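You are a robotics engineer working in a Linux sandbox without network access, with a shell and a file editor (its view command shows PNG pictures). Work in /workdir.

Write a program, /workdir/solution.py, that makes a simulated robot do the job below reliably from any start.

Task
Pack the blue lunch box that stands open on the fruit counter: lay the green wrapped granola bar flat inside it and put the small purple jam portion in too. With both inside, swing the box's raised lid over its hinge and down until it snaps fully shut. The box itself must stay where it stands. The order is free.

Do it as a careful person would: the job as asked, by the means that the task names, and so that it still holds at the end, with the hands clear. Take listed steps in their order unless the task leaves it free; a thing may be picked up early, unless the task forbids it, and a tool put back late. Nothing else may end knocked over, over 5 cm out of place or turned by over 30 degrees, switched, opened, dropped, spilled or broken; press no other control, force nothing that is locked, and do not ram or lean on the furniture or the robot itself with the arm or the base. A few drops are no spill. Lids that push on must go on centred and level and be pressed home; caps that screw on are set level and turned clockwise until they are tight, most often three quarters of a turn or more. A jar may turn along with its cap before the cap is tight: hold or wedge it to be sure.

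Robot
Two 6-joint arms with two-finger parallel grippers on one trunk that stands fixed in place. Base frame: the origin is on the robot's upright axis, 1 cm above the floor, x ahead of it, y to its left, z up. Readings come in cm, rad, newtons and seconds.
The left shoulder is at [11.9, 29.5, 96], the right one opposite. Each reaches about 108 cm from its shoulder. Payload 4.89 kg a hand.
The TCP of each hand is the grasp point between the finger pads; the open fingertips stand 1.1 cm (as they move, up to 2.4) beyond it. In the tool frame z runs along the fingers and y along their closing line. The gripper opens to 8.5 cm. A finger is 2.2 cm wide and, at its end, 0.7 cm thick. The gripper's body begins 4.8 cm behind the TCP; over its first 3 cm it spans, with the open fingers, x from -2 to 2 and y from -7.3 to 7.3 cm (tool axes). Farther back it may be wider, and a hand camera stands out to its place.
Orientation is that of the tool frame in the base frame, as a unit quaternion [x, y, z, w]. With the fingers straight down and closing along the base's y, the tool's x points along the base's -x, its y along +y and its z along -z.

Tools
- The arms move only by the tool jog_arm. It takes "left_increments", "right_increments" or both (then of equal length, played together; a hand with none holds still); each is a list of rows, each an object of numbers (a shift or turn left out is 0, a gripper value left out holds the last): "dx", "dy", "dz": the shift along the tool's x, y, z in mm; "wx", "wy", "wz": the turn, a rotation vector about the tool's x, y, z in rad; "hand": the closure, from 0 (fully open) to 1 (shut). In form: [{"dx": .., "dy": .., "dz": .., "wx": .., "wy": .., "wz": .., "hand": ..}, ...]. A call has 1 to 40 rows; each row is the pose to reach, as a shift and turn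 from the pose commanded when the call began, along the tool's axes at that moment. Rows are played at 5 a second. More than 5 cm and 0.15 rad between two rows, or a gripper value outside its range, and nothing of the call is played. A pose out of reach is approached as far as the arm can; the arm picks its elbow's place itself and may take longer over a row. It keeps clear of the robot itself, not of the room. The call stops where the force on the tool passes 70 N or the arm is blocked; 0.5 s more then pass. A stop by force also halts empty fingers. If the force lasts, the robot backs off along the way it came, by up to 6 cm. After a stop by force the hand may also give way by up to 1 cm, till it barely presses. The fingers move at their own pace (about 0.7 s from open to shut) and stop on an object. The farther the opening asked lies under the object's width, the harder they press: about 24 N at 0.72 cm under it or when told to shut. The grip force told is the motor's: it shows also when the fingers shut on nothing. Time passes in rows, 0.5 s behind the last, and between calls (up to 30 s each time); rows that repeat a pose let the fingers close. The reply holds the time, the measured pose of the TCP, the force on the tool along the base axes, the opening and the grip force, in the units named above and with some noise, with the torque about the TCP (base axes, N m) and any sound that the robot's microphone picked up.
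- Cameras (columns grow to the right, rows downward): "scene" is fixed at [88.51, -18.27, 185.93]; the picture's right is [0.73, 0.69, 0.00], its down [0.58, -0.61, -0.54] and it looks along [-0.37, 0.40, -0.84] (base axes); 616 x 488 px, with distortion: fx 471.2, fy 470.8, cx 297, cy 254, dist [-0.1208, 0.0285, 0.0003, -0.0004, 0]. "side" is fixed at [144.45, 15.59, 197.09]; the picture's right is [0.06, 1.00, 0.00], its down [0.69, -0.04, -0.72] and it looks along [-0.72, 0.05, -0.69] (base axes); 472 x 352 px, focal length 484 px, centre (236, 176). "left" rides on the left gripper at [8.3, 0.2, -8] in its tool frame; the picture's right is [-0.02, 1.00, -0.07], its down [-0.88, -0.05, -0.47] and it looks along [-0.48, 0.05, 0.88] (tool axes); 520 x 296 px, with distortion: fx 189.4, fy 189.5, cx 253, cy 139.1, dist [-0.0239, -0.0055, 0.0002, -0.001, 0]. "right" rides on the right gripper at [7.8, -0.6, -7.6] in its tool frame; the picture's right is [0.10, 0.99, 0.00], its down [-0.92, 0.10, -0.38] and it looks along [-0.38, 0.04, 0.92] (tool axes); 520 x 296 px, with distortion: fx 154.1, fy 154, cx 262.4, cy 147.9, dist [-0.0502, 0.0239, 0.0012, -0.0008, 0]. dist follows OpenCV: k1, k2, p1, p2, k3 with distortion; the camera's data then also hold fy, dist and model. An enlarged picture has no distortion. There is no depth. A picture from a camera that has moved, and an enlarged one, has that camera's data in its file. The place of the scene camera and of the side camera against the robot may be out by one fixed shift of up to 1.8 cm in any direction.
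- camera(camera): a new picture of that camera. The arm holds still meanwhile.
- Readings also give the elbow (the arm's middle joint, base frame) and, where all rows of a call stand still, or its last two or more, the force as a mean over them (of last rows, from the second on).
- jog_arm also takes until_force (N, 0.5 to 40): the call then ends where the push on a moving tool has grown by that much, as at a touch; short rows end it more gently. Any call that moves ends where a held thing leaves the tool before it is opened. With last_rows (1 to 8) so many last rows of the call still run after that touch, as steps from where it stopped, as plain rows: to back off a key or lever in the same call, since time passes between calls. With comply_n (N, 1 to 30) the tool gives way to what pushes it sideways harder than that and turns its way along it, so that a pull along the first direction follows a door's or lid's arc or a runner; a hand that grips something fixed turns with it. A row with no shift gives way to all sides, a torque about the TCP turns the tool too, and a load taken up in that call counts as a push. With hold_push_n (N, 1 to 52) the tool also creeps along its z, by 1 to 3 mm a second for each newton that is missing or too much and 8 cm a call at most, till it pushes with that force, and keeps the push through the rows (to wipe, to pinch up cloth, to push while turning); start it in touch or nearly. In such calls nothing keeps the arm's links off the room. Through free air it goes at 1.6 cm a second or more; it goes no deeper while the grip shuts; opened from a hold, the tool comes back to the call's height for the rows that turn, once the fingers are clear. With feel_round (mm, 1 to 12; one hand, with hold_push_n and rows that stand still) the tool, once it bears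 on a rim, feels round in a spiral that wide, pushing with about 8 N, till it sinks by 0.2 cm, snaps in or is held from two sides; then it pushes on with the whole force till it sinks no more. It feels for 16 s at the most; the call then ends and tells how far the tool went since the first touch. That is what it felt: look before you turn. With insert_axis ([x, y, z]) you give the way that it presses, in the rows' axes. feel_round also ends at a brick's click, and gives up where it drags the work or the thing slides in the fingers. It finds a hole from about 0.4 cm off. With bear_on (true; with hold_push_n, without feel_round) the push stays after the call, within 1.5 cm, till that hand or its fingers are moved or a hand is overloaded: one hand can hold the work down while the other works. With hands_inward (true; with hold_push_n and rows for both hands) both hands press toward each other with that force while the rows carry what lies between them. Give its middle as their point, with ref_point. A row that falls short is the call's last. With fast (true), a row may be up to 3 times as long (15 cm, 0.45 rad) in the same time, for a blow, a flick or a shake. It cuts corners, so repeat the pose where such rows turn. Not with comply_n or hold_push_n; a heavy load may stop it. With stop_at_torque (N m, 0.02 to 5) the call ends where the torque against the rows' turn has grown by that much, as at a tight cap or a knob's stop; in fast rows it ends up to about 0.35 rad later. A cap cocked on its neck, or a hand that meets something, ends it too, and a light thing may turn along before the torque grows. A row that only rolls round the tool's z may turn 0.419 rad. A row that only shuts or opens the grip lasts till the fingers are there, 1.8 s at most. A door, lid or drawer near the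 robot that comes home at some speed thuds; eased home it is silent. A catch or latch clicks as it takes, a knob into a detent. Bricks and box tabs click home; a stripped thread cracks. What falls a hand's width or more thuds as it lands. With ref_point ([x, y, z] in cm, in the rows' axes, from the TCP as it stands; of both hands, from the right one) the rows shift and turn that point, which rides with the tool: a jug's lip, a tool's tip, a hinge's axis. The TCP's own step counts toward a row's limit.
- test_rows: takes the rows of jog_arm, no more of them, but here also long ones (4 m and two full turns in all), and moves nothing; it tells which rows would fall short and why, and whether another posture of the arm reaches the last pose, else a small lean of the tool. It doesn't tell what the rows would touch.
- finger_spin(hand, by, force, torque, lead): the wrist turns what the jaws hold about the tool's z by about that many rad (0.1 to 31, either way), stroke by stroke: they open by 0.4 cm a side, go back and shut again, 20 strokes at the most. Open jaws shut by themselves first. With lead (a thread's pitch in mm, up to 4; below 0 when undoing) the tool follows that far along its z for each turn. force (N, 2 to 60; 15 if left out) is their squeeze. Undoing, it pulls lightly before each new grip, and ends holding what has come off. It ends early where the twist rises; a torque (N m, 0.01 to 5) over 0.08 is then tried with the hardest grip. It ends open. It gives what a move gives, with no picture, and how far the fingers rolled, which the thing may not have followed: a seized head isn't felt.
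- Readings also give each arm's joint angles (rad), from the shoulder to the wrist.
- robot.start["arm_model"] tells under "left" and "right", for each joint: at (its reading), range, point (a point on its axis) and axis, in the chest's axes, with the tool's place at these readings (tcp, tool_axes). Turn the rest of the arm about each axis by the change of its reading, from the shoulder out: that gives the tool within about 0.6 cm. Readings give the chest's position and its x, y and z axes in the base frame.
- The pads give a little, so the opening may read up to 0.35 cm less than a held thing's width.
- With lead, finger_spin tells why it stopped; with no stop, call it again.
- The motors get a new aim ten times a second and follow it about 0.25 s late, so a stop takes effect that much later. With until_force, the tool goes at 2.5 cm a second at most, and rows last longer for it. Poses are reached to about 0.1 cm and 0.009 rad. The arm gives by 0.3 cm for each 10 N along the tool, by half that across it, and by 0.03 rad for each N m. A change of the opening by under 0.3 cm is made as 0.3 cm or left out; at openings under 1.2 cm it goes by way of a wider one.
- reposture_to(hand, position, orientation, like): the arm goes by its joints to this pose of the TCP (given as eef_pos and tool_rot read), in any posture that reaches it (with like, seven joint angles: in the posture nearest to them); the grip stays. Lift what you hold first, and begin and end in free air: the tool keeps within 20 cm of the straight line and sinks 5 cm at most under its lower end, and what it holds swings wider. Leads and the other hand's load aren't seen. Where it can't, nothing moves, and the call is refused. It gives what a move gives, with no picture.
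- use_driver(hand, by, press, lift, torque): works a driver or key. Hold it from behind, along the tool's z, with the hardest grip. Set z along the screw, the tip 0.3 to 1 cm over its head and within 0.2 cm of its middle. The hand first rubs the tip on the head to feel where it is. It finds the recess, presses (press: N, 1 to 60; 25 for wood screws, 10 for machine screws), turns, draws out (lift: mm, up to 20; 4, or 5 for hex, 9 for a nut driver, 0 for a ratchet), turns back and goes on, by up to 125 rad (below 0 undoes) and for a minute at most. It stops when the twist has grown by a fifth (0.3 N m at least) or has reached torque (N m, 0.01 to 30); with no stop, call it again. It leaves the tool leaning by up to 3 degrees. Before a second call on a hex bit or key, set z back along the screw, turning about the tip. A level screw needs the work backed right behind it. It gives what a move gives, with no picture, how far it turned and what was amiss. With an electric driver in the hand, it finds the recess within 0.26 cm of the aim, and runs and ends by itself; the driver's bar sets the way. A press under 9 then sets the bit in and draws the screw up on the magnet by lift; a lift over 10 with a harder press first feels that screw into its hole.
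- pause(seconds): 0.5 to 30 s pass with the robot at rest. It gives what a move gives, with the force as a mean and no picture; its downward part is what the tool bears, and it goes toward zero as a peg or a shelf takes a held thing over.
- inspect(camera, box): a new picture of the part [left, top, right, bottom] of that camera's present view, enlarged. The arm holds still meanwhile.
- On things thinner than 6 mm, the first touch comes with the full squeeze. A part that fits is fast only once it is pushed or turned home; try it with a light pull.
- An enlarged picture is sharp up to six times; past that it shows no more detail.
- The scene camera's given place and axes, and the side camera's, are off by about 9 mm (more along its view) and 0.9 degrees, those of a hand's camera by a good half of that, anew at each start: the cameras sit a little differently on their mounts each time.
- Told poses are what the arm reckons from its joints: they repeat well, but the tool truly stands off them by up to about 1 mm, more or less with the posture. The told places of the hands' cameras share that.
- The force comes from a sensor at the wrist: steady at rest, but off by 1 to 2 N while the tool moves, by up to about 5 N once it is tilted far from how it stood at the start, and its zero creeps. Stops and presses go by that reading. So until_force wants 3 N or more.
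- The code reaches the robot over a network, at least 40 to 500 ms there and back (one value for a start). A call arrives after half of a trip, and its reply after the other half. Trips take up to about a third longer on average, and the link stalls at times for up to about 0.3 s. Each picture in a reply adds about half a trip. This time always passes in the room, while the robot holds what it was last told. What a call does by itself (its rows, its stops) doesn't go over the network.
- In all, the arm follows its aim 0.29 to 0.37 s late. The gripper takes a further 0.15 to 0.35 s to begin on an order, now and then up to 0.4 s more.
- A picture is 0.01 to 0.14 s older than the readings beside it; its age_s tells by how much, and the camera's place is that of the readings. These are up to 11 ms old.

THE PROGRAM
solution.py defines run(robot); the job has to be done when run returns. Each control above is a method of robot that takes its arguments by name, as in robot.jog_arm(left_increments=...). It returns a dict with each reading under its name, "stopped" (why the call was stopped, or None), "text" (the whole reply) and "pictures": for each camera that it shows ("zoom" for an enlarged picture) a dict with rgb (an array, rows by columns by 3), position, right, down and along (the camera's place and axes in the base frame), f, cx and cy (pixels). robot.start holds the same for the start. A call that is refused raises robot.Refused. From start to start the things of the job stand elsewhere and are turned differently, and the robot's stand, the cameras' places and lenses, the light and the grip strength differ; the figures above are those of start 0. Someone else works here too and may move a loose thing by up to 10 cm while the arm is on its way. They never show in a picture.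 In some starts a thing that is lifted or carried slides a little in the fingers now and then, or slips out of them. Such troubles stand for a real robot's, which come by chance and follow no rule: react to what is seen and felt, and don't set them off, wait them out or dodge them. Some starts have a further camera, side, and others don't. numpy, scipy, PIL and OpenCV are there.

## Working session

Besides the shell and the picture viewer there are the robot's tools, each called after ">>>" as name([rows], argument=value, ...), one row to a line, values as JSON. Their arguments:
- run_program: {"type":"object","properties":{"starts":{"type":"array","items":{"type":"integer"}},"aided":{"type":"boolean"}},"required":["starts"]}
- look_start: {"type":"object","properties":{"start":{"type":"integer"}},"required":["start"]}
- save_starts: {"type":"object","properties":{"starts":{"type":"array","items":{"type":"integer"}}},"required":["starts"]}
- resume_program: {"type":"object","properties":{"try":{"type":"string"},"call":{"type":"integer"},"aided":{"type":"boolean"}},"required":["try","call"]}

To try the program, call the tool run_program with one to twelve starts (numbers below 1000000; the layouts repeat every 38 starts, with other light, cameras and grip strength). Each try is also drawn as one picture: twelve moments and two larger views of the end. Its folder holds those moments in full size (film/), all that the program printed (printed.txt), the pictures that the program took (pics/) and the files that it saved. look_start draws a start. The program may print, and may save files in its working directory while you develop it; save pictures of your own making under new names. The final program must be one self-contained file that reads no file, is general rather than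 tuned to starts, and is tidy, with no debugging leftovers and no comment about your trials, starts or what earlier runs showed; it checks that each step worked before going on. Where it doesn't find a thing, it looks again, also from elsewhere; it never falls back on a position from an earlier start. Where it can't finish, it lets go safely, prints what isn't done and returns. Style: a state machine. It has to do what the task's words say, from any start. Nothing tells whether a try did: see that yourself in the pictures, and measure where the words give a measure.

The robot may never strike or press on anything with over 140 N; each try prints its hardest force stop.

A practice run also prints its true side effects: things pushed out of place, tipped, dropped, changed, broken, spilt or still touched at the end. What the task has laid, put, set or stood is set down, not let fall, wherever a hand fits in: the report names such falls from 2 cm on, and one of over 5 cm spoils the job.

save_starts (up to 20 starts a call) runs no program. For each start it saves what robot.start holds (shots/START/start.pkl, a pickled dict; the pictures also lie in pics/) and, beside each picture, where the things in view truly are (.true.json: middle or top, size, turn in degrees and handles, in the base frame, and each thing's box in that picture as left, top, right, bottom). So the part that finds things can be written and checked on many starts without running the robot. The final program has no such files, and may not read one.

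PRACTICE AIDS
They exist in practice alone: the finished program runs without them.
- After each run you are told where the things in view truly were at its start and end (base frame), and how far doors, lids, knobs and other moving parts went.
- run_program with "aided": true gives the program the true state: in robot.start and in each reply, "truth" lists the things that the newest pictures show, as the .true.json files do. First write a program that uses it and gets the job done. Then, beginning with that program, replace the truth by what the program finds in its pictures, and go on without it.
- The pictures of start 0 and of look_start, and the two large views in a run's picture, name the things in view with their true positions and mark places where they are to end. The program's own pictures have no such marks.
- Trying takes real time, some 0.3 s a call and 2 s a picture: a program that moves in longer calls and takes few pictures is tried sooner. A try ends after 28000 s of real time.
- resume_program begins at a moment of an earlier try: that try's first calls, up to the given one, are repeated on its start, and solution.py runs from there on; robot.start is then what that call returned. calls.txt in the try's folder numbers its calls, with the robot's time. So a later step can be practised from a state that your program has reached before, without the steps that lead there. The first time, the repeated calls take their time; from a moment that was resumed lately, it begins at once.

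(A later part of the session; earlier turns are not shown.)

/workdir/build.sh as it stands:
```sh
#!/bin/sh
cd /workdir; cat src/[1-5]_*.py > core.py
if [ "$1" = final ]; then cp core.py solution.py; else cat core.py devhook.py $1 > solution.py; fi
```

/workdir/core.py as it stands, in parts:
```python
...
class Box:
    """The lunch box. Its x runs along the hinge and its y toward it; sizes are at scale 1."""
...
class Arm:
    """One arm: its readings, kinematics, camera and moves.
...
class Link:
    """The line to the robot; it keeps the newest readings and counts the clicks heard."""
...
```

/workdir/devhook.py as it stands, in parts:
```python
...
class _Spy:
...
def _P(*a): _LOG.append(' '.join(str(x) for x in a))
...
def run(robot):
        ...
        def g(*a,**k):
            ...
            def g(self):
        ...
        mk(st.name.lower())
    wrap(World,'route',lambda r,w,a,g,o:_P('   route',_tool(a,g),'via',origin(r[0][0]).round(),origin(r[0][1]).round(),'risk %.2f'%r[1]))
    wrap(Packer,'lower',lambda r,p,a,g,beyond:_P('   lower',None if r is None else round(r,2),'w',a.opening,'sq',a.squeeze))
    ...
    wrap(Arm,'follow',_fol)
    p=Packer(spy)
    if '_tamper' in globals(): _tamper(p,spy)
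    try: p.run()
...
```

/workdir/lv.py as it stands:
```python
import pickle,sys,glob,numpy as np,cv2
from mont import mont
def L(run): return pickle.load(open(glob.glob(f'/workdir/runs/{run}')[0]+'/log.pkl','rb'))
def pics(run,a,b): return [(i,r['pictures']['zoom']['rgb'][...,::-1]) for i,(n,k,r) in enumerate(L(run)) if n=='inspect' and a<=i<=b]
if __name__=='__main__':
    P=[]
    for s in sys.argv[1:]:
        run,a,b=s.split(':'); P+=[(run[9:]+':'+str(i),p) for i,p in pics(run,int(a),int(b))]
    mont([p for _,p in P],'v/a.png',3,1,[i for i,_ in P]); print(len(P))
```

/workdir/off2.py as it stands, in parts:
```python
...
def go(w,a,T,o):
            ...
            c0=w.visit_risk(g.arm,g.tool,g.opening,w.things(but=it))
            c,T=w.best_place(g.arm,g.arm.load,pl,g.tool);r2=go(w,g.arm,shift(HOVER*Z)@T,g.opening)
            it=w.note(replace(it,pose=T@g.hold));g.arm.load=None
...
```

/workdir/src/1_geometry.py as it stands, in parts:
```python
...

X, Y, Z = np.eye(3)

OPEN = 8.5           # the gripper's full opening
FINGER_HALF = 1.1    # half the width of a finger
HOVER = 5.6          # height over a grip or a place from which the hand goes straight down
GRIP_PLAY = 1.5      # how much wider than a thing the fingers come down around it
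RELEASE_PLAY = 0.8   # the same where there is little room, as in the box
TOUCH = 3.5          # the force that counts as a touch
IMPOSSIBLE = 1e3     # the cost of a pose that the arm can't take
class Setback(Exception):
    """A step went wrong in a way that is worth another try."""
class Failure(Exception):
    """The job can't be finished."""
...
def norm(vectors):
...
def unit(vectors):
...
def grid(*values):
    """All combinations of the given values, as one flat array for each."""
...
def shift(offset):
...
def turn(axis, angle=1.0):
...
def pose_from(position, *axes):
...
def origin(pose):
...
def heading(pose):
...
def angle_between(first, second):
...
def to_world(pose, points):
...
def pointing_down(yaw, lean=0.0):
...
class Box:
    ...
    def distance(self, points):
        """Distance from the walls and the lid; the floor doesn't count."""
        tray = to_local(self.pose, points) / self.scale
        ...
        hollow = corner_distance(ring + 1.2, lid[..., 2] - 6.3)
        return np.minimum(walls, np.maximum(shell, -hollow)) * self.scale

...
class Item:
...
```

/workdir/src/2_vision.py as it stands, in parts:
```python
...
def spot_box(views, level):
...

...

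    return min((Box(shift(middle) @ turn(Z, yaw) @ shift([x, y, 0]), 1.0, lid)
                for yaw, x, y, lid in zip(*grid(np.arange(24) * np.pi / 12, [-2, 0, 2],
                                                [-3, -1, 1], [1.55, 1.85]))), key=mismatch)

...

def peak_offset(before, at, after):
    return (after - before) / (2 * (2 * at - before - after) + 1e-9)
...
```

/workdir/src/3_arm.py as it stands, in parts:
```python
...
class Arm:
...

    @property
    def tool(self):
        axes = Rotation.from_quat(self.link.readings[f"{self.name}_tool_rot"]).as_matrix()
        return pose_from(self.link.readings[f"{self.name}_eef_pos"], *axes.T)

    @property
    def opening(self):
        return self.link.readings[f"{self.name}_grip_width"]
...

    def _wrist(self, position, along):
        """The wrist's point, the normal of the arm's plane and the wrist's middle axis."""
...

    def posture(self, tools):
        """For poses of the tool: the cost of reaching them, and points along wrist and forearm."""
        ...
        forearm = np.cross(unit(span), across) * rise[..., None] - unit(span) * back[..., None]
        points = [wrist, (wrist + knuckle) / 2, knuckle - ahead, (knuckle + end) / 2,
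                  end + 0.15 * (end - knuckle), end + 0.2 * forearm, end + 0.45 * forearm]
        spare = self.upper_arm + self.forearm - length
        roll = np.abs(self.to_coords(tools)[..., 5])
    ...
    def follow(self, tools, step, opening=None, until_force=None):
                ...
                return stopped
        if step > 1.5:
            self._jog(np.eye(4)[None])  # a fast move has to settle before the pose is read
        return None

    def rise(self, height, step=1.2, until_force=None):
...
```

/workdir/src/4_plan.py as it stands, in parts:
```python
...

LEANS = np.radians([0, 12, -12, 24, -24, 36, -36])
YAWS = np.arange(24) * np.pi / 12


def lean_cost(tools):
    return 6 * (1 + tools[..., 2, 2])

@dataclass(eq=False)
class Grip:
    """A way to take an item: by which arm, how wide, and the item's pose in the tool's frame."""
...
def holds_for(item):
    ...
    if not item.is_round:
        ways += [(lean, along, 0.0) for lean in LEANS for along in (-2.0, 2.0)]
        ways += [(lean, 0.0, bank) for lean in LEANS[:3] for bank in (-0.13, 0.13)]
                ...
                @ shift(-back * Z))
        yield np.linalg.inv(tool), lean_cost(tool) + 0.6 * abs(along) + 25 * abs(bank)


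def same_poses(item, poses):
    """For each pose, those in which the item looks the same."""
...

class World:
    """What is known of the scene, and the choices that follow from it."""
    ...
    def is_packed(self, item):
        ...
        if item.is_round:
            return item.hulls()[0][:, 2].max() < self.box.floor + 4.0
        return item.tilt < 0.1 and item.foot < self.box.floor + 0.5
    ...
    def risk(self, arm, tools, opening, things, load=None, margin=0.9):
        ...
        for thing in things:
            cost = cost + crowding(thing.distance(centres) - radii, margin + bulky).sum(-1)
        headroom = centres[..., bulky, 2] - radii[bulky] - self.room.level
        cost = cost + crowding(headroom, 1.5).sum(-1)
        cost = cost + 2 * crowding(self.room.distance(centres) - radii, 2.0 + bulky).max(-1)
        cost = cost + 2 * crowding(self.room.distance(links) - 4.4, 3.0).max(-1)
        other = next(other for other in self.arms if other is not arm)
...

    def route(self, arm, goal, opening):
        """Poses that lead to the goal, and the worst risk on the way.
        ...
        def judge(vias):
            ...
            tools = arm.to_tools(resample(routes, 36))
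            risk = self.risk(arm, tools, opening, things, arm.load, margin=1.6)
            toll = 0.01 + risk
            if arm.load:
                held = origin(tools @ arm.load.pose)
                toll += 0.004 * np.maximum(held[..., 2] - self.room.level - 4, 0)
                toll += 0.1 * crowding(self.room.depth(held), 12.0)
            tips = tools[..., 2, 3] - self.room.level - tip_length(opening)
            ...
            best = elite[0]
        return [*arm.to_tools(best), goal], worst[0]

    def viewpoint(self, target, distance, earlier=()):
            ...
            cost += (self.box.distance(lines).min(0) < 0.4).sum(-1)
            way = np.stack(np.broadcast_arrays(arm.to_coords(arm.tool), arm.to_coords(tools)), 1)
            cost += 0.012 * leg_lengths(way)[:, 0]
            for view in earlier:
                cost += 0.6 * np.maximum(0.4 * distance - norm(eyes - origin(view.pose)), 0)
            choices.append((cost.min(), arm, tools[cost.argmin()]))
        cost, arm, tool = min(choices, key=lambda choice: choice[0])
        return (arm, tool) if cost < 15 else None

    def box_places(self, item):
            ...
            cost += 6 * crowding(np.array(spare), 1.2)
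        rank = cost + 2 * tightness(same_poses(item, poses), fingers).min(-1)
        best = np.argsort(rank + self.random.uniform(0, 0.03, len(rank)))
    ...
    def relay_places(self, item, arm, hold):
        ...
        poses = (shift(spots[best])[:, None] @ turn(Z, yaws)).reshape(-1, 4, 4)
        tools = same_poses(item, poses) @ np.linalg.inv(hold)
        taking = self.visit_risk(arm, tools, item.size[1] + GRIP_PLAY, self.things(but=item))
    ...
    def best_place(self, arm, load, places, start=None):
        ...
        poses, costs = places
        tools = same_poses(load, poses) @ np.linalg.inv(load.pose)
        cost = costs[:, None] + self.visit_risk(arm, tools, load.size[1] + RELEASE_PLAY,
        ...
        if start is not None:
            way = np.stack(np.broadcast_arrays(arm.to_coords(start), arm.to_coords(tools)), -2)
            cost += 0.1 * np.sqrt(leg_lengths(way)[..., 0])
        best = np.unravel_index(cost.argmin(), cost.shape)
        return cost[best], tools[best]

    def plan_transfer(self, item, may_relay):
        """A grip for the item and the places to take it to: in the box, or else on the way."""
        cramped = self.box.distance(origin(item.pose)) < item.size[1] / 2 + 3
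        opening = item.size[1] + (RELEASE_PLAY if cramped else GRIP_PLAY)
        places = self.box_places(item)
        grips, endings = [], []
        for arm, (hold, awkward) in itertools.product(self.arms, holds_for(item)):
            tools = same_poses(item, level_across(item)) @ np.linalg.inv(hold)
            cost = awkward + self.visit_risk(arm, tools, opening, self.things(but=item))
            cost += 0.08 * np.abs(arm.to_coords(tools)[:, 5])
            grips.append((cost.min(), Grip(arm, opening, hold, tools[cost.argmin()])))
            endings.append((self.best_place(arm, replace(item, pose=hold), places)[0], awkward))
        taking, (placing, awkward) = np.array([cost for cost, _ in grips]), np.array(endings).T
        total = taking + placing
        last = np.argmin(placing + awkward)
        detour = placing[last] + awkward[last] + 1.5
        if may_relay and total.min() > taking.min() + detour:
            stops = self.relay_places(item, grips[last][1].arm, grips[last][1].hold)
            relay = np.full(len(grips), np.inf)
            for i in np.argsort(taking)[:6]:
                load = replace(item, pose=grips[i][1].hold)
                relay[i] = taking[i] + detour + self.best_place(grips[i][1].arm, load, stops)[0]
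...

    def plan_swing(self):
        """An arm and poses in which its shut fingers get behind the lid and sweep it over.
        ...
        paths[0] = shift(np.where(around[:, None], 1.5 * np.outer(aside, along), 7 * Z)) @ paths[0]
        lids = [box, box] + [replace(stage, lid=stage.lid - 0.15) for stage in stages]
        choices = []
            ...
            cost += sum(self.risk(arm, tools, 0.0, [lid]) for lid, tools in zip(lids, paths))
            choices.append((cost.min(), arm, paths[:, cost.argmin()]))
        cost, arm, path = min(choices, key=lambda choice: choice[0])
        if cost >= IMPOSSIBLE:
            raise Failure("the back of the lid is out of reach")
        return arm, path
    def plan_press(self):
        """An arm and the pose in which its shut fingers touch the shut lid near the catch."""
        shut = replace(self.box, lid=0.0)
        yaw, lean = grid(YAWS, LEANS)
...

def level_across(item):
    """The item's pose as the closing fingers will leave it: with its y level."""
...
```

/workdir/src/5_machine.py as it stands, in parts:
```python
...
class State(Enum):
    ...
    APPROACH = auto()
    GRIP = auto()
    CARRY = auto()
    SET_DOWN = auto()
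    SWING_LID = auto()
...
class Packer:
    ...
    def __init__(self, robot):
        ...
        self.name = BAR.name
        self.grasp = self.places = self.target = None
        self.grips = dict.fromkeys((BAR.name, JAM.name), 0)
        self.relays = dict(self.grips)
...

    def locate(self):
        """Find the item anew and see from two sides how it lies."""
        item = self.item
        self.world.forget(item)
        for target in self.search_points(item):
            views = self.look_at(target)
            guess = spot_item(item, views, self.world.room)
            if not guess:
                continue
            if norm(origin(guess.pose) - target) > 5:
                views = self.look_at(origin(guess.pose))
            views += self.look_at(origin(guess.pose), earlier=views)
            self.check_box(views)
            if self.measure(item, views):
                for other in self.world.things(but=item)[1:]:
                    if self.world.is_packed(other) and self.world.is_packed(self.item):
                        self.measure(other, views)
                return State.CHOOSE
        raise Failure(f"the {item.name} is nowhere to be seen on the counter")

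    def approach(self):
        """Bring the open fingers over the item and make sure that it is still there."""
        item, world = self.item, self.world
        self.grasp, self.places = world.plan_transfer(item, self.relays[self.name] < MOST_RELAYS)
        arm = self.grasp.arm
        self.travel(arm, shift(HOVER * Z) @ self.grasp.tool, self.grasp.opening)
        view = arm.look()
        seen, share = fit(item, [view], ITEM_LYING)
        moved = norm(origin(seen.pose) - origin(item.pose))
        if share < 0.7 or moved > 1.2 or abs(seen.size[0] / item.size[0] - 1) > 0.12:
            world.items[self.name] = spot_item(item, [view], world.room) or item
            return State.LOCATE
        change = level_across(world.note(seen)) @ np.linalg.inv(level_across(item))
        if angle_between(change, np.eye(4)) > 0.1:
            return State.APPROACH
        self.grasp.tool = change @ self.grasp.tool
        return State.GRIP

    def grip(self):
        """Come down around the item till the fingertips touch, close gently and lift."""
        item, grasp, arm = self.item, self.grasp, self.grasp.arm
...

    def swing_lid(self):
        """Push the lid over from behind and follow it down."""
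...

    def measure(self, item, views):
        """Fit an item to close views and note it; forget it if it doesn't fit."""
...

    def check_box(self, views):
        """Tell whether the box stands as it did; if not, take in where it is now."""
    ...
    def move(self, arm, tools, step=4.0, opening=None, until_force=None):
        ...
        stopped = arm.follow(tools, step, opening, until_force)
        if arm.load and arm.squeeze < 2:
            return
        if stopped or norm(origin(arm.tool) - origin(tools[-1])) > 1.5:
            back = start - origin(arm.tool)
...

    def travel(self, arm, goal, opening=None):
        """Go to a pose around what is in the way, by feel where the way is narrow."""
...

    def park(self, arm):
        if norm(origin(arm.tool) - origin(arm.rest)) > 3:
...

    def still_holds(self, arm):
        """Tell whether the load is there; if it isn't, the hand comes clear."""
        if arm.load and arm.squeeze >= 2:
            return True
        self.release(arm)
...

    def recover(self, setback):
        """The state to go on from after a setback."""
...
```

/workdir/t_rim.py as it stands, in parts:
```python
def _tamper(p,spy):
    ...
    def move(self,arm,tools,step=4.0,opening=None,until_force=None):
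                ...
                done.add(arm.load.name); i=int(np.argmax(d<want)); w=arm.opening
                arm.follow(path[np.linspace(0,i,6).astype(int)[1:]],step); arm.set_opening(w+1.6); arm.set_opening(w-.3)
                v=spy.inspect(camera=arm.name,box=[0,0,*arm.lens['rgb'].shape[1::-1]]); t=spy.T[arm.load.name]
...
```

```bash
cd /workdir && cp -r src src_v1 && cat > ed.py <<'EOF'
class E:
    def __init__(s,p): s.p='/workdir/'+p; s.t=open(s.p).read()
    def __enter__(s): return s
    def __exit__(s,e,*a):
        if e is None: open(s.p,'w').write(s.t)
    def r(s,a,b):
        assert s.t.count(a)==1,(s.t.count(a),a[:80]); s.t=s.t.replace(a,b)
    def between(s,a,b,new):
        assert s.t.count(a)==1,(s.t.count(a),a); i=s.t.index(a); j=s.t.index(b,i+1) if b else len(s.t); s.t=s.t[:i]+new+s.t[j:]
EOF
python3 - <<'EOF'
from ed import E
with E('src/1_geometry.py') as e:
    e.r('''HOVER = 5.6          # height over a grip or a place from which the hand goes straight down
''','''HOVER = 5.6          # height from which the empty hand goes straight down on a thing
''')
    e.r('''    @property
    def push_point(self):''','''    @property
    def entry_height(self):
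        """How high over the floor a thing is brought in: clear of the rim, yet low."""
        return max(self.RIM_Z * self.scale - self.FLOOR_Z + 0.6, 4.8)

    @property
    def push_point(self):''')
    e.r('''        """Distance from the walls and the lid; the floor doesn't count."""''',
        '''        """Distance from the walls and, less a berth, from the lid; the floor doesn't count."""''')
    e.r("np.maximum(shell, -hollow)) * self.scale","np.maximum(shell, -hollow) - 0.6) * self.scale")
    e.r('''    @property
    def foot(self):''','''    @property
    def any_way_round(self):
        return self.is_round and self.tilt < 0.6

    @property
    def foot(self):''')
with E('src/2_vision.py') as e:
    e.r('''def peak_offset(''','''def spot_upturned(cup, views, room):
    """The cup lying on its foil: its bottom is a plain disc, brighter than all around it."""
    free = np.kron(room.heights < 10, square(room.STEP))
    best, best_score = None, 0.6
    for view in views:
        image, _, seen = view.from_above(room.level + cup.size[2])
        white = blur(image.min(-1), 0.6)
        inner, outer = (
            np.array([cv2.warpAffine(white, np.c_[np.eye(2), step], white.shape[::-1])
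                      for step in turn(Z, YAWS)[:, :2, 0] * radius / CELL])
            for radius in 0.31 * cup.size[0] + np.array([-0.35, 0.35]))
        edge = np.clip((inner - outer) / 0.12, -1, 1).mean(0)
        roughness = np.abs(inner - white).mean(0) / 0.15
        score = (edge - roughness) * free * (seen & (np.ptp(image, axis=-1) < 0.4))
        cell = np.unravel_index(blur(score, 0.8).argmax(), score.shape)
        middle = np.array([MAP_X[cell], MAP_Y[cell], room.level + cup.size[2] / 2])
        if score[cell] > best_score and room.on_counter(middle):
            best, best_score = replace(cup, pose=shift(middle)), score[cell]
    return best


def peak_offset(''')
with E('src/1_geometry.py') as e:
    e.r('''X, Y, Z = np.eye(3)
''','''X, Y, Z = np.eye(3)
YAWS = np.arange(24) * np.pi / 12
LEANS = np.radians([0, 12, -12, 24, -24, 36, -36])
''')
with E('src/2_vision.py') as e:
    e.r('''zip(*grid(np.arange(24) * np.pi / 12, [-2, 0, 2],
                                                [-3, -1, 1], [1.55, 1.85]))), key=mismatch)''','''zip(*grid(YAWS, [-2, 0, 2], [-3, -1, 1], [1.55, 1.85]))),
               key=mismatch)''')
with E('src/3_arm.py') as e:
    e.r('''        points = [wrist, (wrist + knuckle) / 2, knuckle - ahead, (knuckle + end) / 2,
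                  end + 0.15 * (end - knuckle), end + 0.2 * forearm, end + 0.45 * forearm]
''','''        points = [wrist, (wrist + knuckle) / 2, knuckle - ahead, (knuckle + end) / 2,
                  end + 0.15 * (end - knuckle)] + [end + i / 8 * forearm for i in range(1, 5)]
''')
    e.r('''        if step > 1.5:
            self._jog(np.eye(4)[None])  # a fast move has to settle before the pose is read
        return None
''','''        if step > 1.5 and self.misses(tools[-1]) > 0.15:
            self._jog(np.eye(4)[None])  # a fast move has to settle before the pose is read
        return None

    def misses(self, goal):
        return norm(origin(self.tool) - origin(goal)) + 10 * angle_between(self.tool, goal)
''')
with E('src/4_plan.py') as e:
    e.r('''LEANS = np.radians([0, 12, -12, 24, -24, 36, -36])
YAWS = np.arange(24) * np.pi / 12


''','')
    e.r("for lean in LEANS for along in (-2.0, 2.0)]","for lean in LEANS for along in (-3.6, -2.0, 2.0, 3.6)]")
    e.r("0.6 * abs(along)","0.3 * along ** 2")
    e.between('def same_poses(','class World','''def same_poses(poses, any_way_round):
    """For each pose of an item, those in which it looks the same."""
    return poses[..., None, :, :] @ turn(Z, YAWS if any_way_round else YAWS[::12])


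def level_across(item):
    """The item's pose as the closing fingers will leave it: with its y level."""
    if item.any_way_round:
        return shift(origin(item.pose))
    along = unit(item.pose[:3, 2] * [1, 1, 0]) if item.is_round else item.pose[:3, 0]
    across = unit(np.cross(Z, along))
    return pose_from(origin(item.pose), along, across, np.cross(along, across))


def cheapest(choices):
    """The cost, arm and option of the best of all; each choice is (costs, arm, options)."""
    costs, arm, options = min(choices, key=lambda choice: choice[0].min())
    return costs.min(), arm, options[costs.argmin()]


''')
    e.t=e.t[:e.t.rindex('def level_across(item):')]
    e.r("self.box.floor + 4.0","self.box.floor + 4.8")
    e.r('''            cost = cost + crowding(thing.distance(centres) - radii, margin + bulky).sum(-1)
''','''            cost = cost + crowding(thing.distance(centres) - radii, margin + bulky).sum(-1)
            cost = cost + 3 * crowding(thing.distance(links) - LINK_RADIUS, 2.0).sum(-1)
''')
    e.r("self.room.distance(links) - 4.4","self.room.distance(links) - LINK_RADIUS")
    e.r('''    def route(self, arm, goal, opening):''','''    def clashes(self, arm, tools, opening, things):
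        """For each pose of the tool, whether the hand would run into one of the things."""
        balls = arm.hand_balls(opening)
        centres = to_world(tools, balls[:, :3])
        return np.any([(thing.distance(centres + height * Z) < balls[:, 3] + 0.1).any(-1)
                       for thing in things for height in (0, 0.5, 2, 4)], 0)

    def route(self, arm, goal, opening):''')
    e.r('''arm.load, margin=1.6)''','''arm.load, 0.7 if arm.load else 1.4)''')
    e.r('''                toll += 0.004 * np.maximum(held[..., 2] - self.room.level - 4, 0)
''','''                toll += 0.004 * np.maximum(held[..., 2] - self.room.level - 4, 0) ** 2
''')
    e.r('''            way = np.stack(np.broadcast_arrays(arm.to_coords(arm.tool), arm.to_coords(tools)), 1)
            cost += 0.012 * leg_lengths(way)[:, 0]
            for view in earlier:
                cost += 0.6 * np.maximum(0.4 * distance - norm(eyes - origin(view.pose)), 0)
            choices.append((cost.min(), arm, tools[cost.argmin()]))
        cost, arm, tool = min(choices, key=lambda choice: choice[0])
''','''            cost += 0.012 * arm.way_length(arm.tool, tools)
            for view in earlier:
                cost += 0.6 * np.maximum(0.4 * distance - norm(eyes - origin(view.pose)), 0)
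            choices.append((cost, arm, tools))
        cost, arm, tool = cheapest(choices)
''')
    e.r("tightness(same_poses(item, poses), fingers)","tightness(same_poses(poses, item.is_round), fingers)")
    e.r("tools = same_poses(item, poses) @","tools = same_poses(poses, item.is_round) @")
    e.r("same_poses(load, poses)","same_poses(poses, load.is_round)")
    e.r('''            way = np.stack(np.broadcast_arrays(arm.to_coords(start), arm.to_coords(tools)), -2)
            cost += 0.1 * np.sqrt(leg_lengths(way)[..., 0])
''','''            cost += 0.1 * np.sqrt(arm.way_length(start, tools))
''')
    e.between('    def plan_transfer(','        total = taking + placing','''    def plan_transfer(self, item, may_relay):
        """A grip for the item and the places to take it to: in the box, or else on the way.

        Returns (None, None) if the fingers fit around it nowhere.
        """
        things = self.things(but=item)
        cramped = min(thing.distance(origin(item.pose)) for thing in things) < item.size[1] / 2 + 3
        opening = item.size[1] + (RELEASE_PLAY if cramped else GRIP_PLAY)
        places = self.box_places(item)
        grips, endings = [], []
        for arm, (hold, awkward) in itertools.product(self.arms, holds_for(item)):
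            tools = same_poses(level_across(item), item.any_way_round) @ np.linalg.inv(hold)
            cost = awkward + self.visit_risk(arm, tools, opening, things)
            cost += IMPOSSIBLE * self.clashes(arm, tools, opening, things)
            cost += 0.08 * np.abs(arm.to_coords(tools)[:, 5])
            grips.append((cost.min(), Grip(arm, opening, hold, tools[cost.argmin()])))
            endings.append((self.best_place(arm, replace(item, pose=hold), places)[0], awkward))
        taking, (placing, awkward) = np.array([cost for cost, _ in grips]), np.array(endings).T
        if taking.min() >= IMPOSSIBLE:
            return None, None
''')
    e.r('''    def plan_swing(self):''','''    def plan_push(self, item):
        """An arm, where its shut fingers come down beside the item, and the way they push it."""
        things, balls = self.things(but=item), item.balls()
        yaw, length = grid(YAWS[::2] if item.is_round else YAWS[::6], [5.0, 10.0])
        directions = turn(Z, heading(level_across(item)) + yaw)[:, :3, 0]
        run_up = np.hypot(item.size[0] * np.cos(yaw), item.size[1] * np.sin(yaw)) / 2 + 2.0
        foot = np.array([*origin(item.pose)[:2], self.support(item)])
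        choices = []
        for direction, far, gap, angle in zip(directions, length, run_up, yaw):
            track = to_world(shift(np.outer([0.3, 0.6, 1], far * direction)) @ item.pose,
                             balls[:, :3])
            toll = sum(crowding(thing.distance(track) - balls[:, 3], 2.0).max(-1) @ [2, 2, 6]
                       for thing in [self.room, *things])
            toll += 0.1 * far + 20 * crowding(self.room.depth(foot + far * direction), 8.0)
            if item.is_round and not item.any_way_round:
                toll += 3 * (1 + np.cos(angle))  # a push on its foil sets it upright
            way = (far + gap) * direction
            tools = fingertips_at(foot - gap * direction)
            for arm in self.arms:
                cost = toll + lean_cost(tools)
                for poses in (tools, shift(way / 2) @ tools, shift(way) @ tools):
                    cost += self.visit_risk(arm, poses, 0.0, things)
                    cost += IMPOSSIBLE * self.clashes(arm, poses, 0.0, things)
                choices.append((cost, arm, [(tool, way) for tool in tools]))
        cost, arm, (tool, way) = cheapest(choices)
        if cost >= IMPOSSIBLE:
            raise Failure(f"the fingers can't get at the {item.name}")
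        return arm, tool, way

    def plan_swing(self):''')
    e.r("stage.lid - 0.15)","stage.lid - 0.21)")
    e.r('''            choices.append((cost.min(), arm, paths[:, cost.argmin()]))
        cost, arm, path = min(choices, key=lambda choice: choice[0])
''','''            choices.append((cost, arm, paths.swapaxes(0, 1)))
        cost, arm, path = cheapest(choices)
''')
    e.between('''        shut = replace(self.box, lid=0.0)''','''        if cost >= IMPOSSIBLE:
            raise Failure("the top''','''        tools = fingertips_at(replace(self.box, lid=0.0).push_point)
        cost, arm, tool = cheapest((3 * lean_cost(tools) + self.visit_risk(arm, tools, 0.0, [])
                                    + 0.012 * arm.way_length(arm.tool, tools), arm, tools)
                                   for arm in self.arms)
''')
    e.r('''@dataclass(eq=False)
class Grip:''','''def fingertips_at(point):
    """Poses of the tool in which the lowest edge of the shut fingers is at the point."""
    yaw, lean = grid(YAWS, LEANS)
    tips = point + np.outer(FINGER_HALF * np.abs(np.sin(lean)), Z)
    return shift(tips) @ pointing_down(yaw, lean) @ shift(-tip_length(0.0) * Z)


@dataclass(eq=False)
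class Grip:''')
with E('src/1_geometry.py') as e:
    e.r('''FINGER_HALF = 1.1    # half the width of a finger
''','''FINGER_HALF = 1.1    # half the width of a finger
LINK_RADIUS = 4.4    # half the thickness of wrist and forearm
''')
with E('src/3_arm.py') as e:
    e.r('''    def posture(self, tools):''','''    def way_length(self, start, tools):
        ends = np.broadcast_arrays(self.to_coords(start), self.to_coords(tools))
        return leg_lengths(np.stack(ends, -2))[..., 0]

    def posture(self, tools):''')
with E('src/5_machine.py') as e:
    e.r('''    GRIP = auto()
    CARRY = auto()
''','''    PUSH_CLEAR = auto()
    GRIP = auto()
    CARRY = auto()
''')
    e.r('''        self.grasp = self.places = self.target = None
''','''        self.grasp = self.places = None
        self.seat = None      # the held item's pose in the hand, as the camera last saw it
        self.doubted = None   # where the item should have shown between the fingers, but didn't
''')
    e.between('    def locate(self):','    def swing_lid(self):','''    def locate(self):
        """Find the item anew and see from two sides how it lies."""
        item, world = self.item, self.world
        world.forget(item)
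        for target in self.search_points(item):
            views = self.look_at(target)
            guess = self.spot(item, views)
            if not guess:
                continue
            for _ in range(1 if norm(origin(guess.pose) - target) < 5 else 2):
                views += self.look_at(origin(guess.pose), earlier=views)
            self.check_box(views)
            if self.measure(item, views):
                for other in world.things(but=item)[1:]:
                    if world.is_packed(other) and world.is_packed(self.item):
                        self.measure(other, views)
                return State.CHOOSE
        raise Failure(f"the {item.name} is nowhere to be seen on the counter")

    def approach(self):
        """Bring the open fingers over the item and make sure that it is still there."""
        item, world = self.item, self.world
        self.grasp, self.places = world.plan_transfer(item, self.relays[self.name] < MOST_RELAYS)
        if not self.grasp:
            return State.PUSH_CLEAR
        arm = self.grasp.arm
        self.travel(arm, shift(HOVER * Z) @ self.grasp.tool, self.grasp.opening)
        view = arm.look()
        seen, share = fit(item, [view], ITEM_LYING)
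        moved = norm(origin(seen.pose) - origin(item.pose))
        if share < 0.7 or moved > 1.2 or abs(seen.size[0] / item.size[0] - 1) > 0.12:
            guess = self.spot(item, [view]) or item
            if self.doubted is not None and norm(self.doubted - origin(guess.pose)) < 2:
                return State.GRIP
            self.doubted, world.items[self.name] = origin(item.pose), guess
            return State.LOCATE
        change = level_across(world.note(seen)) @ np.linalg.inv(level_across(item))
        if angle_between(change, np.eye(4)) > 0.1 or moved > 0.5:
            return State.APPROACH
        self.grasp.tool = change @ self.grasp.tool
        return State.GRIP

    def push_clear(self):
        """Push the item out into the open, where the fingers fit around it."""
        item = self.item
        self.count_attempt()
        arm, tool, way = self.world.plan_push(item)
        arm.set_opening(0.0)
        self.travel(arm, shift(HOVER * Z) @ tool)
        self.come_down(arm, tool, beyond=1.0)
        arm.rise(0.25 if item.tilt < 0.6 else 0.65 * item.size[1])
        arm.follow([shift(way) @ arm.tool], 0.5, until_force=TOUCH + 1)
        back = shift(-0.7 * unit(way)) @ arm.tool
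        arm.follow([back, shift(HOVER * Z) @ back], 1.2)
        item.pose = shift(0.6 * way) @ item.pose
        return State.LOCATE

    def grip(self):
        """Come down around the item till the fingertips touch, close gently and lift."""
        item, grasp, arm, box = self.item, self.grasp, self.grasp.arm, self.world.box
        self.count_attempt()
        rests = abs(item.foot - self.world.support(item)) < 0.05
        if self.come_down(arm, grasp.tool, beyond=1.3 if rests else 0.4):
            arm.rise(tip_length(item.size[1]) - tip_length(grasp.opening) + 0.17)
        asked = item.size[1] - (0.75 if item.is_round else 0.5)
        for tighter in (0.0, 0.3, 0.6, 0.9):
            arm.set_opening(asked - tighter)
            if arm.squeeze > 7:
                break
        if arm.squeeze > 3:
            arm.load = replace(item, pose=np.linalg.inv(arm.tool) @ grasp.tool @ grasp.hold)
            self.seat = self.see_load(arm)
            near_box = box.rim_distance(item.hulls()[0]).min() < 3
            arm.rise(box.entry_height + box.FLOOR_Z if near_box else 3.0, step=0.8)
        return State.CARRY if self.still_holds(arm) else State.LOCATE

    def carry(self):
        """Take the item up to the box, and see there how it sits in the fingers."""
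        arm, box = self.grasp.arm, self.world.box
        self.travel(arm, shift(box.entry_height * Z) @ self.target(arm), halt_at_box=True)
        if not self.still_holds(arm):
            return State.LOCATE
        view = arm.look()
        seat = self.see_load(arm, view)
        if seat is not None:
            slide = seat @ np.linalg.inv(arm.load.pose if self.seat is None else self.seat)
            arm.load.pose, self.seat = slide @ arm.load.pose, seat
        if not self.check_box([view]):
            self.places = self.world.box_places(arm.load)
        return State.SET_DOWN

    def set_down(self):
        """Bring the item over its place, lower it till it touches, let go and come up."""
        arm, box = self.grasp.arm, self.world.box
        target = self.target(arm)
        self.travel(arm, shift(box.entry_height * Z) @ target)
        if self.still_holds(arm):
            self.come_down(arm, target, beyond=1.5, leeway=1.1)
            self.release(arm)
            self.relays[self.name] += box.rim_distance(origin(self.item.pose)) > 0
        return State.LOCATE

''')
    e.between('    def measure(self, item, views):','    def check_box(','''    def spot(self, item, views):
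        """A guess at the item, whichever side of it is up."""
        guess = spot_item(item, views, self.world.room)
        return guess or item.is_round and spot_upturned(item, views, self.world.room)

    def measure(self, item, views):
        """Fit an item to close views and note it; forget it if it doesn't fit."""
        room = self.world.room
        guesses = [item] if item.pose is not None else []
        guess = spot_item(item, views, room)
        if guess:
            tilts = [(0, -0.4), (0, 0.4), (0, -1.1), (0, 1.1), (-1.1, 0), (1.1, 0)]
            guesses += [guess] + [guess.varied(np.array([0, 0, 1.5, *tilt, 0, 0]))
                                  for tilt in tilts]
        fits = [fit(guess, views, ITEM_FREE) for guess in guesses]
        seen, share = max(fits, key=lambda result: result[1] - 0.1 * result[0].tilt,
                          default=(item, 0.0))
        if share < 0.6 or not -1 < seen.foot - room.level < 8:
            seen = item.is_round and spot_upturned(item, views, room)
        if seen:
            self.world.note(seen)
        else:
            self.world.forget(item)
        return bool(seen)

    def see_load(self, arm, view=None):
        """The held item's pose in the tool's frame as the camera sees it, or None."""
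        held = replace(arm.load, pose=arm.tool @ arm.load.pose)
        seen, share = fit(held, [view or arm.look()], ITEM_HELD)
        return np.linalg.inv(arm.tool) @ seen.pose if share > 0.6 else None

''')
    e.r("if stopped or norm(origin(arm.tool) - origin(tools[-1])) > 1.5:","if stopped or arm.misses(tools[-1]) > 1.8:")
    e.between('    def travel(self','    def park(','''    def travel(self, arm, goal, opening=None, halt_at_box=False):
        """Go to a pose around what is in the way, by feel where the way is narrow."""
        for other in self.arms:
            if other is not arm and goal is not arm.rest:
                self.park(other)
        tools, risk = self.world.route(arm, goal, max(arm.opening, opening or 0.0))
        if halt_at_box:
            ends = to_world(tools @ arm.load.pose, arm.load.balls()[:, :3])
            clear = np.cumprod(self.world.box.rim_distance(ends).min(-1) > 2.5)
            tools = tools[:max(clear.sum(), 1)]
        step = 2.0 if arm.load or risk > 0.3 else 3.5
        self.move(arm, tools, step, opening, until_force=10 if risk > 1.5 else None)

''')
    e.r('''    def still_holds(self, arm):''','''    def come_down(self, arm, goal, beyond, leeway=0.6):
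        """Lower the hand and tell whether it touched; too early a touch is a setback."""
        height = arm.tool[2, 3] - goal[2, 3]
        early = self.lower(arm, goal, beyond)
        if early is not None and early > leeway and not arm.lost_load:
            self.world.bad_tools.append(goal)
            arm.rise(height - early)
            raise Setback(f"the {arm.name} hand met something on its way down")
        return early is not None

    def target(self, arm):
        """The tool's pose for setting down what it holds."""
        cost, tool = self.world.best_place(arm, arm.load, self.places, arm.tool)
        if cost >= IMPOSSIBLE:
            self.let_go(arm)
            raise Setback(f"the {self.name} can't be placed as it is held")
        return tool

    def still_holds(self, arm):''')
    e.r("        if arm.load and arm.squeeze < 2:\n","        if arm.lost_load:\n")
    e.r("        if arm.load and arm.squeeze >= 2:\n","        if arm.load and not arm.lost_load:\n")
    e.r('''    def recover(self, setback):''','''    def count_attempt(self):
        self.doubted = None
        self.grips[self.name] += 1
        if self.grips[self.name] > MOST_GRIPS:
            raise Failure(f"the fingers get no lasting hold of the {self.name}")

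    def recover(self, setback):''')
    e.r('''        if arm.load:
            left =''','''        if arm.lost_load:
            print(f"The {arm.load.name} slipped from the fingers.")
        if arm.load:
            left =''')
with E('src/3_arm.py') as e:
    e.r('''    def _wrist(self''','''    @property
    def lost_load(self):
        return self.load is not None and self.squeeze < 2

    def _wrist(self''')
with E('src/4_plan.py') as e:
    e.r("        return [*arm.to_tools(best), goal], worst[0]","        return arm.to_tools(resample(np.array([[ends[0], *best, ends[1]]]), 100)[0]), worst[0]")
with E('devhook.py') as e:
    e.r("origin(r[0][0]).round(),origin(r[0][1]).round(),","origin(r[0][33]).round(),origin(r[0][66]).round(),*(['top %.1f'%((r[0]@a.load.pose)[:,2,3].max()-a.load.size[2]/2-w.box.floor)] if a.load else []),")
    e.r("    p=Packer(spy)\n","""    cd=Packer.come_down
    def _cd(p,a,*k,**kw):
        if a.load and 'truth' in spy.start:
            a.look(); t=spy.T[a.load.name]; _P('   !! over %.2f rim %.2f'%(t['foot_top_z'][0]-spy.T['lunch box']['top'][2],4.3*p.world.box.scale-.4))
        return cd(p,a,*k,**kw)
    Packer.come_down=_cd
    p=Packer(spy)
""")
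with E('off2.py') as e:
    e.r("r2=go(w,g.arm,shift(HOVER*Z)@T","r2=go(w,g.arm,shift(4.8*Z)@T")
EOF
./build.sh; python3 off2.py | sed -e 's/ view.*//' -e 's/ ([0-9.]*s)//g' -e 's/\[[0-9. -]*\] lean/lean/g' | cut -c1-125 | grep -v swing
```

```text
== 0
  gra left lean 0 roll 24 c 0.0 risk 0.00 -> lean 0 roll 16 c 0.8 risk 0.01 loc [-2.3 -0.5] plan 0.9s
  jam left lean 12 roll -3 c 0.0 risk 0.00 -> lean 12 roll -94 c 0.7 risk 0.00 loc [2.8 2.9] plan 0.3s
== 2
  gra right lean 24 roll -83 c 0.0 risk 0.00 ->  lean 24 roll 129 c 1.6 risk 0.19 loc [-1.8 -1. ] plan 1.3s
  jam left lean 12 roll 2 c 0.0 risk 0.00 -> lean 12 roll 167 c 0.8 risk 0.02 loc [2.2 3. ] plan 0.5s
== 3
  gra right lean 36 roll 80 c 1.6 risk 0.65 ->  lean 36 roll -85 c 1.0 risk 0.65 loc [2.6 0. ] plan 1.3s
  jam left lean 12 roll 4 c 0.1 risk 0.06 -> lean 12 roll -98 c 0.9 risk 0.06 loc [-6.6  0. ] plan 0.4s
== 4
  gra right lean 24 roll 100 c 0.0 risk 0.00 ->  lean 24 roll 129 c 1.4 risk 0.17 loc [-2.3 -1.1] plan 1.0s
  jam left lean 12 roll 7 c 0.0 risk 0.00 -> lean 12 roll 156 c 0.7 risk 0.18 loc [3.9 2.8] plan 0.3s
== 8
  gra left lean 0 roll 3 c 0.1 risk 0.06 -> lean 0 roll -34 c 1.1 risk 0.06 loc [-1.6 -0.9] plan 0.9s
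  jam left lean 12 roll 2 c 0.0 risk 0.00 -> lean 12 roll -126 c 1.1 risk 0.00 loc [3.8 2.5] plan 0.3s
== 11
  gra right lean 0 roll 26 c 0.0 risk 0.00 ->  lean 0 roll 13 c 0.7 risk 0.00 loc [-37.9  -2.6] plan 1.1s
  gra left lean 12 roll -33 c 0.0 risk 0.00 -> lean 12 roll -58 c 0.9 risk 0.00 loc [-0.9 -1. ] plan 0.8s
  jam left lean 12 roll -8 c 0.0 risk 0.00 -> lean 12 roll -147 c 0.8 risk 0.00 loc [3.4 2.8] plan 0.4s
== 18
  gra right lean 0 roll -49 c 0.0 risk 0.00 ->  lean 0 roll -43 c 0.6 risk 0.00 loc [-37.7 -11.4] plan 1.0s
  gra left lean 12 roll -83 c 0.0 risk 0.00 -> lean 12 roll 120 c 0.9 risk 0.01 loc [-1.8 -1. ] plan 0.8s
  jam left lean 12 roll 33 c 0.0 risk 0.00 -> lean 12 roll -147 c 0.8 risk 0.00 loc [3.4 2.8] plan 0.3s
== 19
  gra left lean 24 roll 21 c 0.1 risk 0.09 -> lean 24 roll 86 c 1.2 risk 0.09 loc [ 2. -1.] plan 1.0s
  jam left lean 12 roll -44 c 0.0 risk 0.00 -> lean 12 roll 163 c 0.8 risk 0.00 loc [-3.5  2.9] plan 0.4s
== 25
  gra left lean 0 roll -20 c 0.0 risk 0.00 -> lean 0 roll 47 c 0.8 risk 0.00 loc [-2.5 -0.6] plan 1.0s
  jam left lean 12 roll -2 c 0.0 risk 0.00 -> lean 12 roll 124 c 0.8 risk 0.07 loc [2.9 3. ] plan 0.4s
== 28
  gra right lean 12 roll 55 c 0.0 risk 0.00 ->  lean 12 roll 34 c 0.7 risk 0.00 loc [2.3 0. ] plan 1.0s
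  jam right lean 12 roll -1 c 0.0 risk 0.00 ->  lean 12 roll -36 c 0.7 risk 0.00 loc [-3.8  3.2] plan 0.3s
== 30
  gra left lean 24 roll 40 c 4.1 risk 0.16 -> lean 24 roll 103 c 1.1 risk 0.16 loc [-1.1 -1.5] plan 0.9s
  jam right lean 12 roll 6 c 0.0 risk 0.00 ->  lean 12 roll 1 c 0.4 risk 0.00 loc [-21.5 -10.8] plan 0.5s
  jam left lean 12 roll 5 c 0.0 risk 0.00 -> lean 12 roll -168 c 0.9 risk 0.01 loc [-2.7  2.8] plan 0.4s
== 36
  gra right lean 24 roll -35 c 0.0 risk 0.00 ->  lean 24 roll 1 c 1.3 risk 0.09 loc [ 1.7 -1. ] plan 0.9s
  jam right lean 12 roll -6 c 5.8 risk 1.16 ->  lean 12 roll 94 c 0.7 risk 1.05 loc [-3.4  2.8] plan 0.4s
```

```bash
cd /workdir && python3 - <<'EOF'
from lv import *
from core import *
l=L('013_start1')
class R: start=l[0][2]
link=Link(R);a=Arm(link,'left')
T={}
for n,k,r in l[:40]:
    for t in r.get('truth') or []:
        if 'top' in t: T=t
box=Box(shift(np.array(T['top'])-.4*Z)@turn(Z,np.radians(T['yaw'])),T['size'][0]/18.2,np.radians(105))
for i in (91,93,94,95,96):
    link.readings.update(l[i][2]);c,P=a.posture(a.tool);print(i,origin(a.tool),(box.distance(P)-LINK_RADIUS).round(2),l[i][2]['left_contact_force'])
EOF
sed -i 's/^SEED=0/SEED=1/' t_rim.py; sed -i 's/arm.follow(path\[np.linspace(0,i,6).astype(int)\[1:\]\],step); arm.set_opening(w+1.6); arm.set_opening(w-.3)/arm.follow(path[:i+1:5],step); arm.set_opening(w+1.6)/' t_rim.py; ./build.sh t_rim.py
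```

```text
91 [ 71.39  19.13 102.28] [11.18 11.26 12.05  8.33  6.15  8.05  9.72 12.26 15.56] [0.1, 0.0, 0.2]
93 [71.41 19.13 97.57] [ 7.65  7.98  9.18  4.35  1.52  4.    6.13  9.19 12.99] [0.0, 0.2, 0.8]
94 [71.46 18.94 96.44] [ 7.17  7.59  8.87  3.63  0.32  2.95  5.21  8.44 12.36] [-0.2, 0.6, 0.1]
95 [71.35 19.06 96.67] [ 7.24  7.67  8.95  3.78  0.57  3.17  5.42  8.65 12.56] [0.3, 0.2, 0.1]
96 [71.35 19.05 96.69] [ 7.27  7.71  8.98  3.8   0.57  3.18  5.43  8.66 12.59] [0.3, 0.1, 0.9]
```

```bash
cd /workdir && python3 - <<'EOF'
from ed import E
with E('src/3_arm.py') as e:
    e.between('        points = [wrist,','        spare =','''        points = [wrist, (wrist + knuckle) / 2, knuckle, (knuckle + end) / 2]
        points += [knuckle - 3.8 * ahead, end + 3.8 * unit(end - knuckle)]  # the joints' caps
        points += [end + share * forearm for share in np.linspace(0, 0.5, 5)]
''')
EOF
./build.sh t_rim.py
```

```text
(no output)
```

>>> run_program(starts=[1,5,10,30,13], aided=true)

```text
start 1: the program ran to its end; ended at 264 s after 135 calls; force stops 0; side effects: none; picture: runs/014_start1/film.png
truly, at the start (base frame, cm): granola bar middle [77.6, 4.6, 95.0], turned -173.0 degrees; lunch box top [68.9, 41.7, 94.6], turned 150.0 degrees; jam portion middle [71.7, 19.4, 95.0], turned -15.0 degrees; lunch box lid middle [63.1, 31.7, 105.6], turned to 105.0 degrees (shut 0.0, open 105.0)
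truly, at the end (base frame, cm): granola bar middle [71.1, 41.0, 95.4], turned 132.0 degrees; lunch box top [68.9, 41.7, 94.6], turned 150.0 degrees; jam portion middle [76.8, 39.7, 96.3], turned -23.0 degrees; lunch box lid middle [63.1, 31.7, 105.6], turned to 105.0 degrees (shut 0.0, open 105.0); lunch box middle [68.9, 41.7, 96.4], turned 150.0 degrees
truly, parts that move: lunch box lid turns from 0 (shut) to 105 (open) degrees: 105 at the start, 105 to 105 on the way, 105 at the end; spoon lever slides from 0 (shut) to 18 (open) mm: -0 at the start, -0 to -0 on the way, -0 at the end; bowl drawer slides from 0 (shut) to 360 (open) mm: 0 at the start, 0 to 0 on the way, 0 at the end; fruit drawer slides from 0 (shut) to 360 (open) mm: 0 at the start, 0 to 0 on the way, 0 at the end; cutlery drawer slides from 0 (shut) to 360 (open) mm: 0 at the start, 0 to 0 on the way, 0 at the end; fork lever slides from 0 (shut) to 18 (open) mm: -0 at the start, -0 to -0 on the way, -0 at the end
The granola bar slipped from the fingers.
The jam portion slipped from the fingers.
Stopping: the jam portion is nowhere to be seen on the counter.
Not done: the jam portion isn't in the box; the lid isn't shut.
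SUR CHO APP GRI CAR SET LOC CHO APP GRI CAR SET LOC CHO APP GRI CAR SET LOC

start 5: the program ran to its end; ended at 229 s after 107 calls; force stops 0; side effects: none; picture: runs/014_start5/film.png
truly, at the start (base frame, cm): granola bar middle [68.1, -12.2, 95.0], turned 17.0 degrees; lunch box top [75.2, 25.0, 94.7], turned -63.0 degrees; jam portion middle [74.3, 6.7, 95.1], turned 160.0 degrees; lunch box lid middle [85.2, 30.0, 105.3], turned to 105.0 degrees (shut 0.0, open 105.0)
truly, at the end (base frame, cm): granola bar middle [73.8, 25.5, 95.4], turned -81.0 degrees; lunch box top [75.2, 25.0, 94.7], turned -63.0 degrees; jam portion middle [80.1, 19.5, 95.5], turned 171.0 degrees; lunch box lid middle [75.0, 24.9, 101.0], turned to -0.0 degrees (shut 0.0, open 105.0)
truly, parts that move: lunch box lid turns from 0 (shut) to 105 (open) degrees: 105 at the start, -0 to 105 on the way, -0 at the end; spoon lever slides from 0 (shut) to 18 (open) mm: -0 at the start, -0 to -0 on the way, -0 at the end; cutlery drawer slides from 0 (shut) to 360 (open) mm: 0 at the start, 0 to 0 on the way, 0 at the end; fork lever slides from 0 (shut) to 18 (open) mm: -0 at the start, -0 to -0 on the way, -0 at the end; bowl drawer slides from 0 (shut) to 360 (open) mm: 0 at the start, 0 to 0 on the way, 0 at the end
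The granola bar slipped from the fingers.
The jam portion slipped from the fingers.
Done: the bar and the jam are in the box, and its lid is snapped shut.
SUR CHO APP GRI CAR SET LOC CHO APP GRI CAR SET LOC CHO APP GRI CAR SET LOC CHO SWI CHE PRE

start 10: the program ran to its end; ended at 384 s after 160 calls; force stops 0; side effects: none; picture: runs/014_start10/film.png
truly, at the start (base frame, cm): granola bar middle [78.7, -20.7, 93.6], turned 46.0 degrees; lunch box top [69.6, 39.7, 93.1], turned 68.0 degrees; jam portion middle [74.3, 14.6, 93.5], turned -52.0 degrees; lunch box lid middle [59.0, 44.0, 103.9], turned to 105.0 degrees (shut 0.0, open 105.0)
truly, at the end (base frame, cm): 
truly, parts that move: lunch box lid turns from 0 (shut) to 105 (open) degrees: 105 at the start, -0 to 105 on the way, -0 at the end; spoon lever slides from 0 (shut) to 18 (open) mm: -0 at the start, -0 to -0 on the way, -0 at the end; fork lever slides from 0 (shut) to 18 (open) mm: -0 at the start, -0 to -0 on the way, -0 at the end; cutlery drawer slides from 0 (shut) to 360 (open) mm: 0 at the start, 0 to 0 on the way, 0 at the end; bowl drawer slides from 0 (shut) to 360 (open) mm: 0 at the start, 0 to 0 on the way, 0 at the end; fruit drawer slides from 0 (shut) to 360 (open) mm: 0 at the start, 0 to 0 on the way, 0 at the end
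The granola bar slipped from the fingers.
The jam portion slipped from the fingers.
Done: the bar and the jam are in the box, and its lid is snapped shut.
SUR CHO APP GRI CAR SET LOC CHO APP GRI CAR SET LOC CHO APP GRI CAR SET LOC CHO APP GRI CAR SET LOC CHO APP GRI CAR SET LOC CHO SWI CHE PRE

start 30: the program ran to its end; ended at 542 s after 241 calls; force stops 0; side effects: none; picture: runs/014_start30/film.png
truly, at the start (base frame, cm): granola bar middle [97.4, 5.2, 94.7], turned -51.0 degrees; lunch box top [77.2, 17.0, 94.3], turned 66.0 degrees; jam portion middle [88.9, -20.2, 94.7], turned -97.0 degrees; lunch box lid middle [67.3, 21.4, 104.5], turned to 105.0 degrees (shut 0.0, open 105.0)
truly, at the end (base frame, cm): granola bar middle [77.7, 15.7, 95.0], turned -132.0 degrees; lunch box top [77.3, 17.0, 94.3], turned 66.0 degrees; jam portion middle [75.6, 20.7, 95.8], turned 107.0 degrees; lunch box lid middle [67.4, 21.3, 104.5], turned to 105.0 degrees (shut 0.0, open 105.0)
truly, parts that move: lunch box lid turns from 0 (shut) to 105 (open) degrees: 105 at the start, 105 to 105 on the way, 105 at the end; bowl drawer slides from 0 (shut) to 360 (open) mm: 0 at the start, 0 to 0 on the way, 0 at the end; fruit drawer slides from 0 (shut) to 360 (open) mm: 0 at the start, 0 to 0 on the way, 0 at the end; cutlery drawer slides from 0 (shut) to 360 (open) mm: 0 at the start, 0 to 0 on the way, 0 at the end; spoon lever slides from 0 (shut) to 18 (open) mm: -0 at the start, -0 to -0 on the way, -0 at the end
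The granola bar slipped from the fingers.
The jam portion slipped from the fingers.
Stopping: the jam portion is nowhere to be seen on the counter.
Not done: the jam portion isn't in the box; the lid isn't shut.
SUR CHO APP LOC CHO APP GRI CAR SET LOC CHO APP GRI CAR SET LOC CHO APP GRI CAR SET LOC CHO APP GRI CAR SET LOC CHO APP LOC CHO APP GRI CAR SET LOC

start 13: the program ran to its end; ended at 202 s after 92 calls; force stops 0; side effects: lunch box was pushed out of place; picture: runs/014_start13/film.png
truly, at the start (base frame, cm): granola bar middle [71.9, -11.4, 94.8], turned 171.0 degrees; lunch box top [79.5, 39.7, 94.4], turned 10.0 degrees; jam portion middle [73.3, 15.2, 94.9], turned -158.0 degrees; lunch box lid middle [77.6, 50.9, 105.1], turned to 105.0 degrees (shut 0.0, open 105.0)
truly, at the end (base frame, cm): granola bar middle [86.1, 41.8, 95.2], turned -149.0 degrees; lunch box top [88.1, 45.8, 94.4], turned 32.0 degrees; jam portion middle [85.6, 38.0, 97.5], turned 27.0 degrees; lunch box lid middle [82.0, 55.4, 105.1], turned to 105.0 degrees (shut 0.0, open 105.0)
truly, parts that move: lunch box lid turns from 0 (shut) to 105 (open) degrees: 105 at the start, 105 to 105 on the way, 105 at the end; cutlery drawer slides from 0 (shut) to 360 (open) mm: 0 at the start, 0 to 0 on the way, 0 at the end; bowl drawer slides from 0 (shut) to 360 (open) mm: 0 at the start, 0 to 0 on the way, 0 at the end; spoon lever slides from 0 (shut) to 18 (open) mm: -0 at the start, -0 to -0 on the way, -0 at the end; fruit drawer slides from 0 (shut) to 360 (open) mm: 0 at the start, 0 to 0 on the way, 0 at the end
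The granola bar slipped from the fingers.
The jam portion slipped from the fingers.
Stopping: the fingers can't get at the jam portion.
Not done: the jam portion isn't in the box; the lid isn't shut.
SUR CHO APP LOC CHO APP GRI CAR SET LOC CHO APP PUS LOC CHO APP GRI CAR SET LOC CHO APP PUS
```

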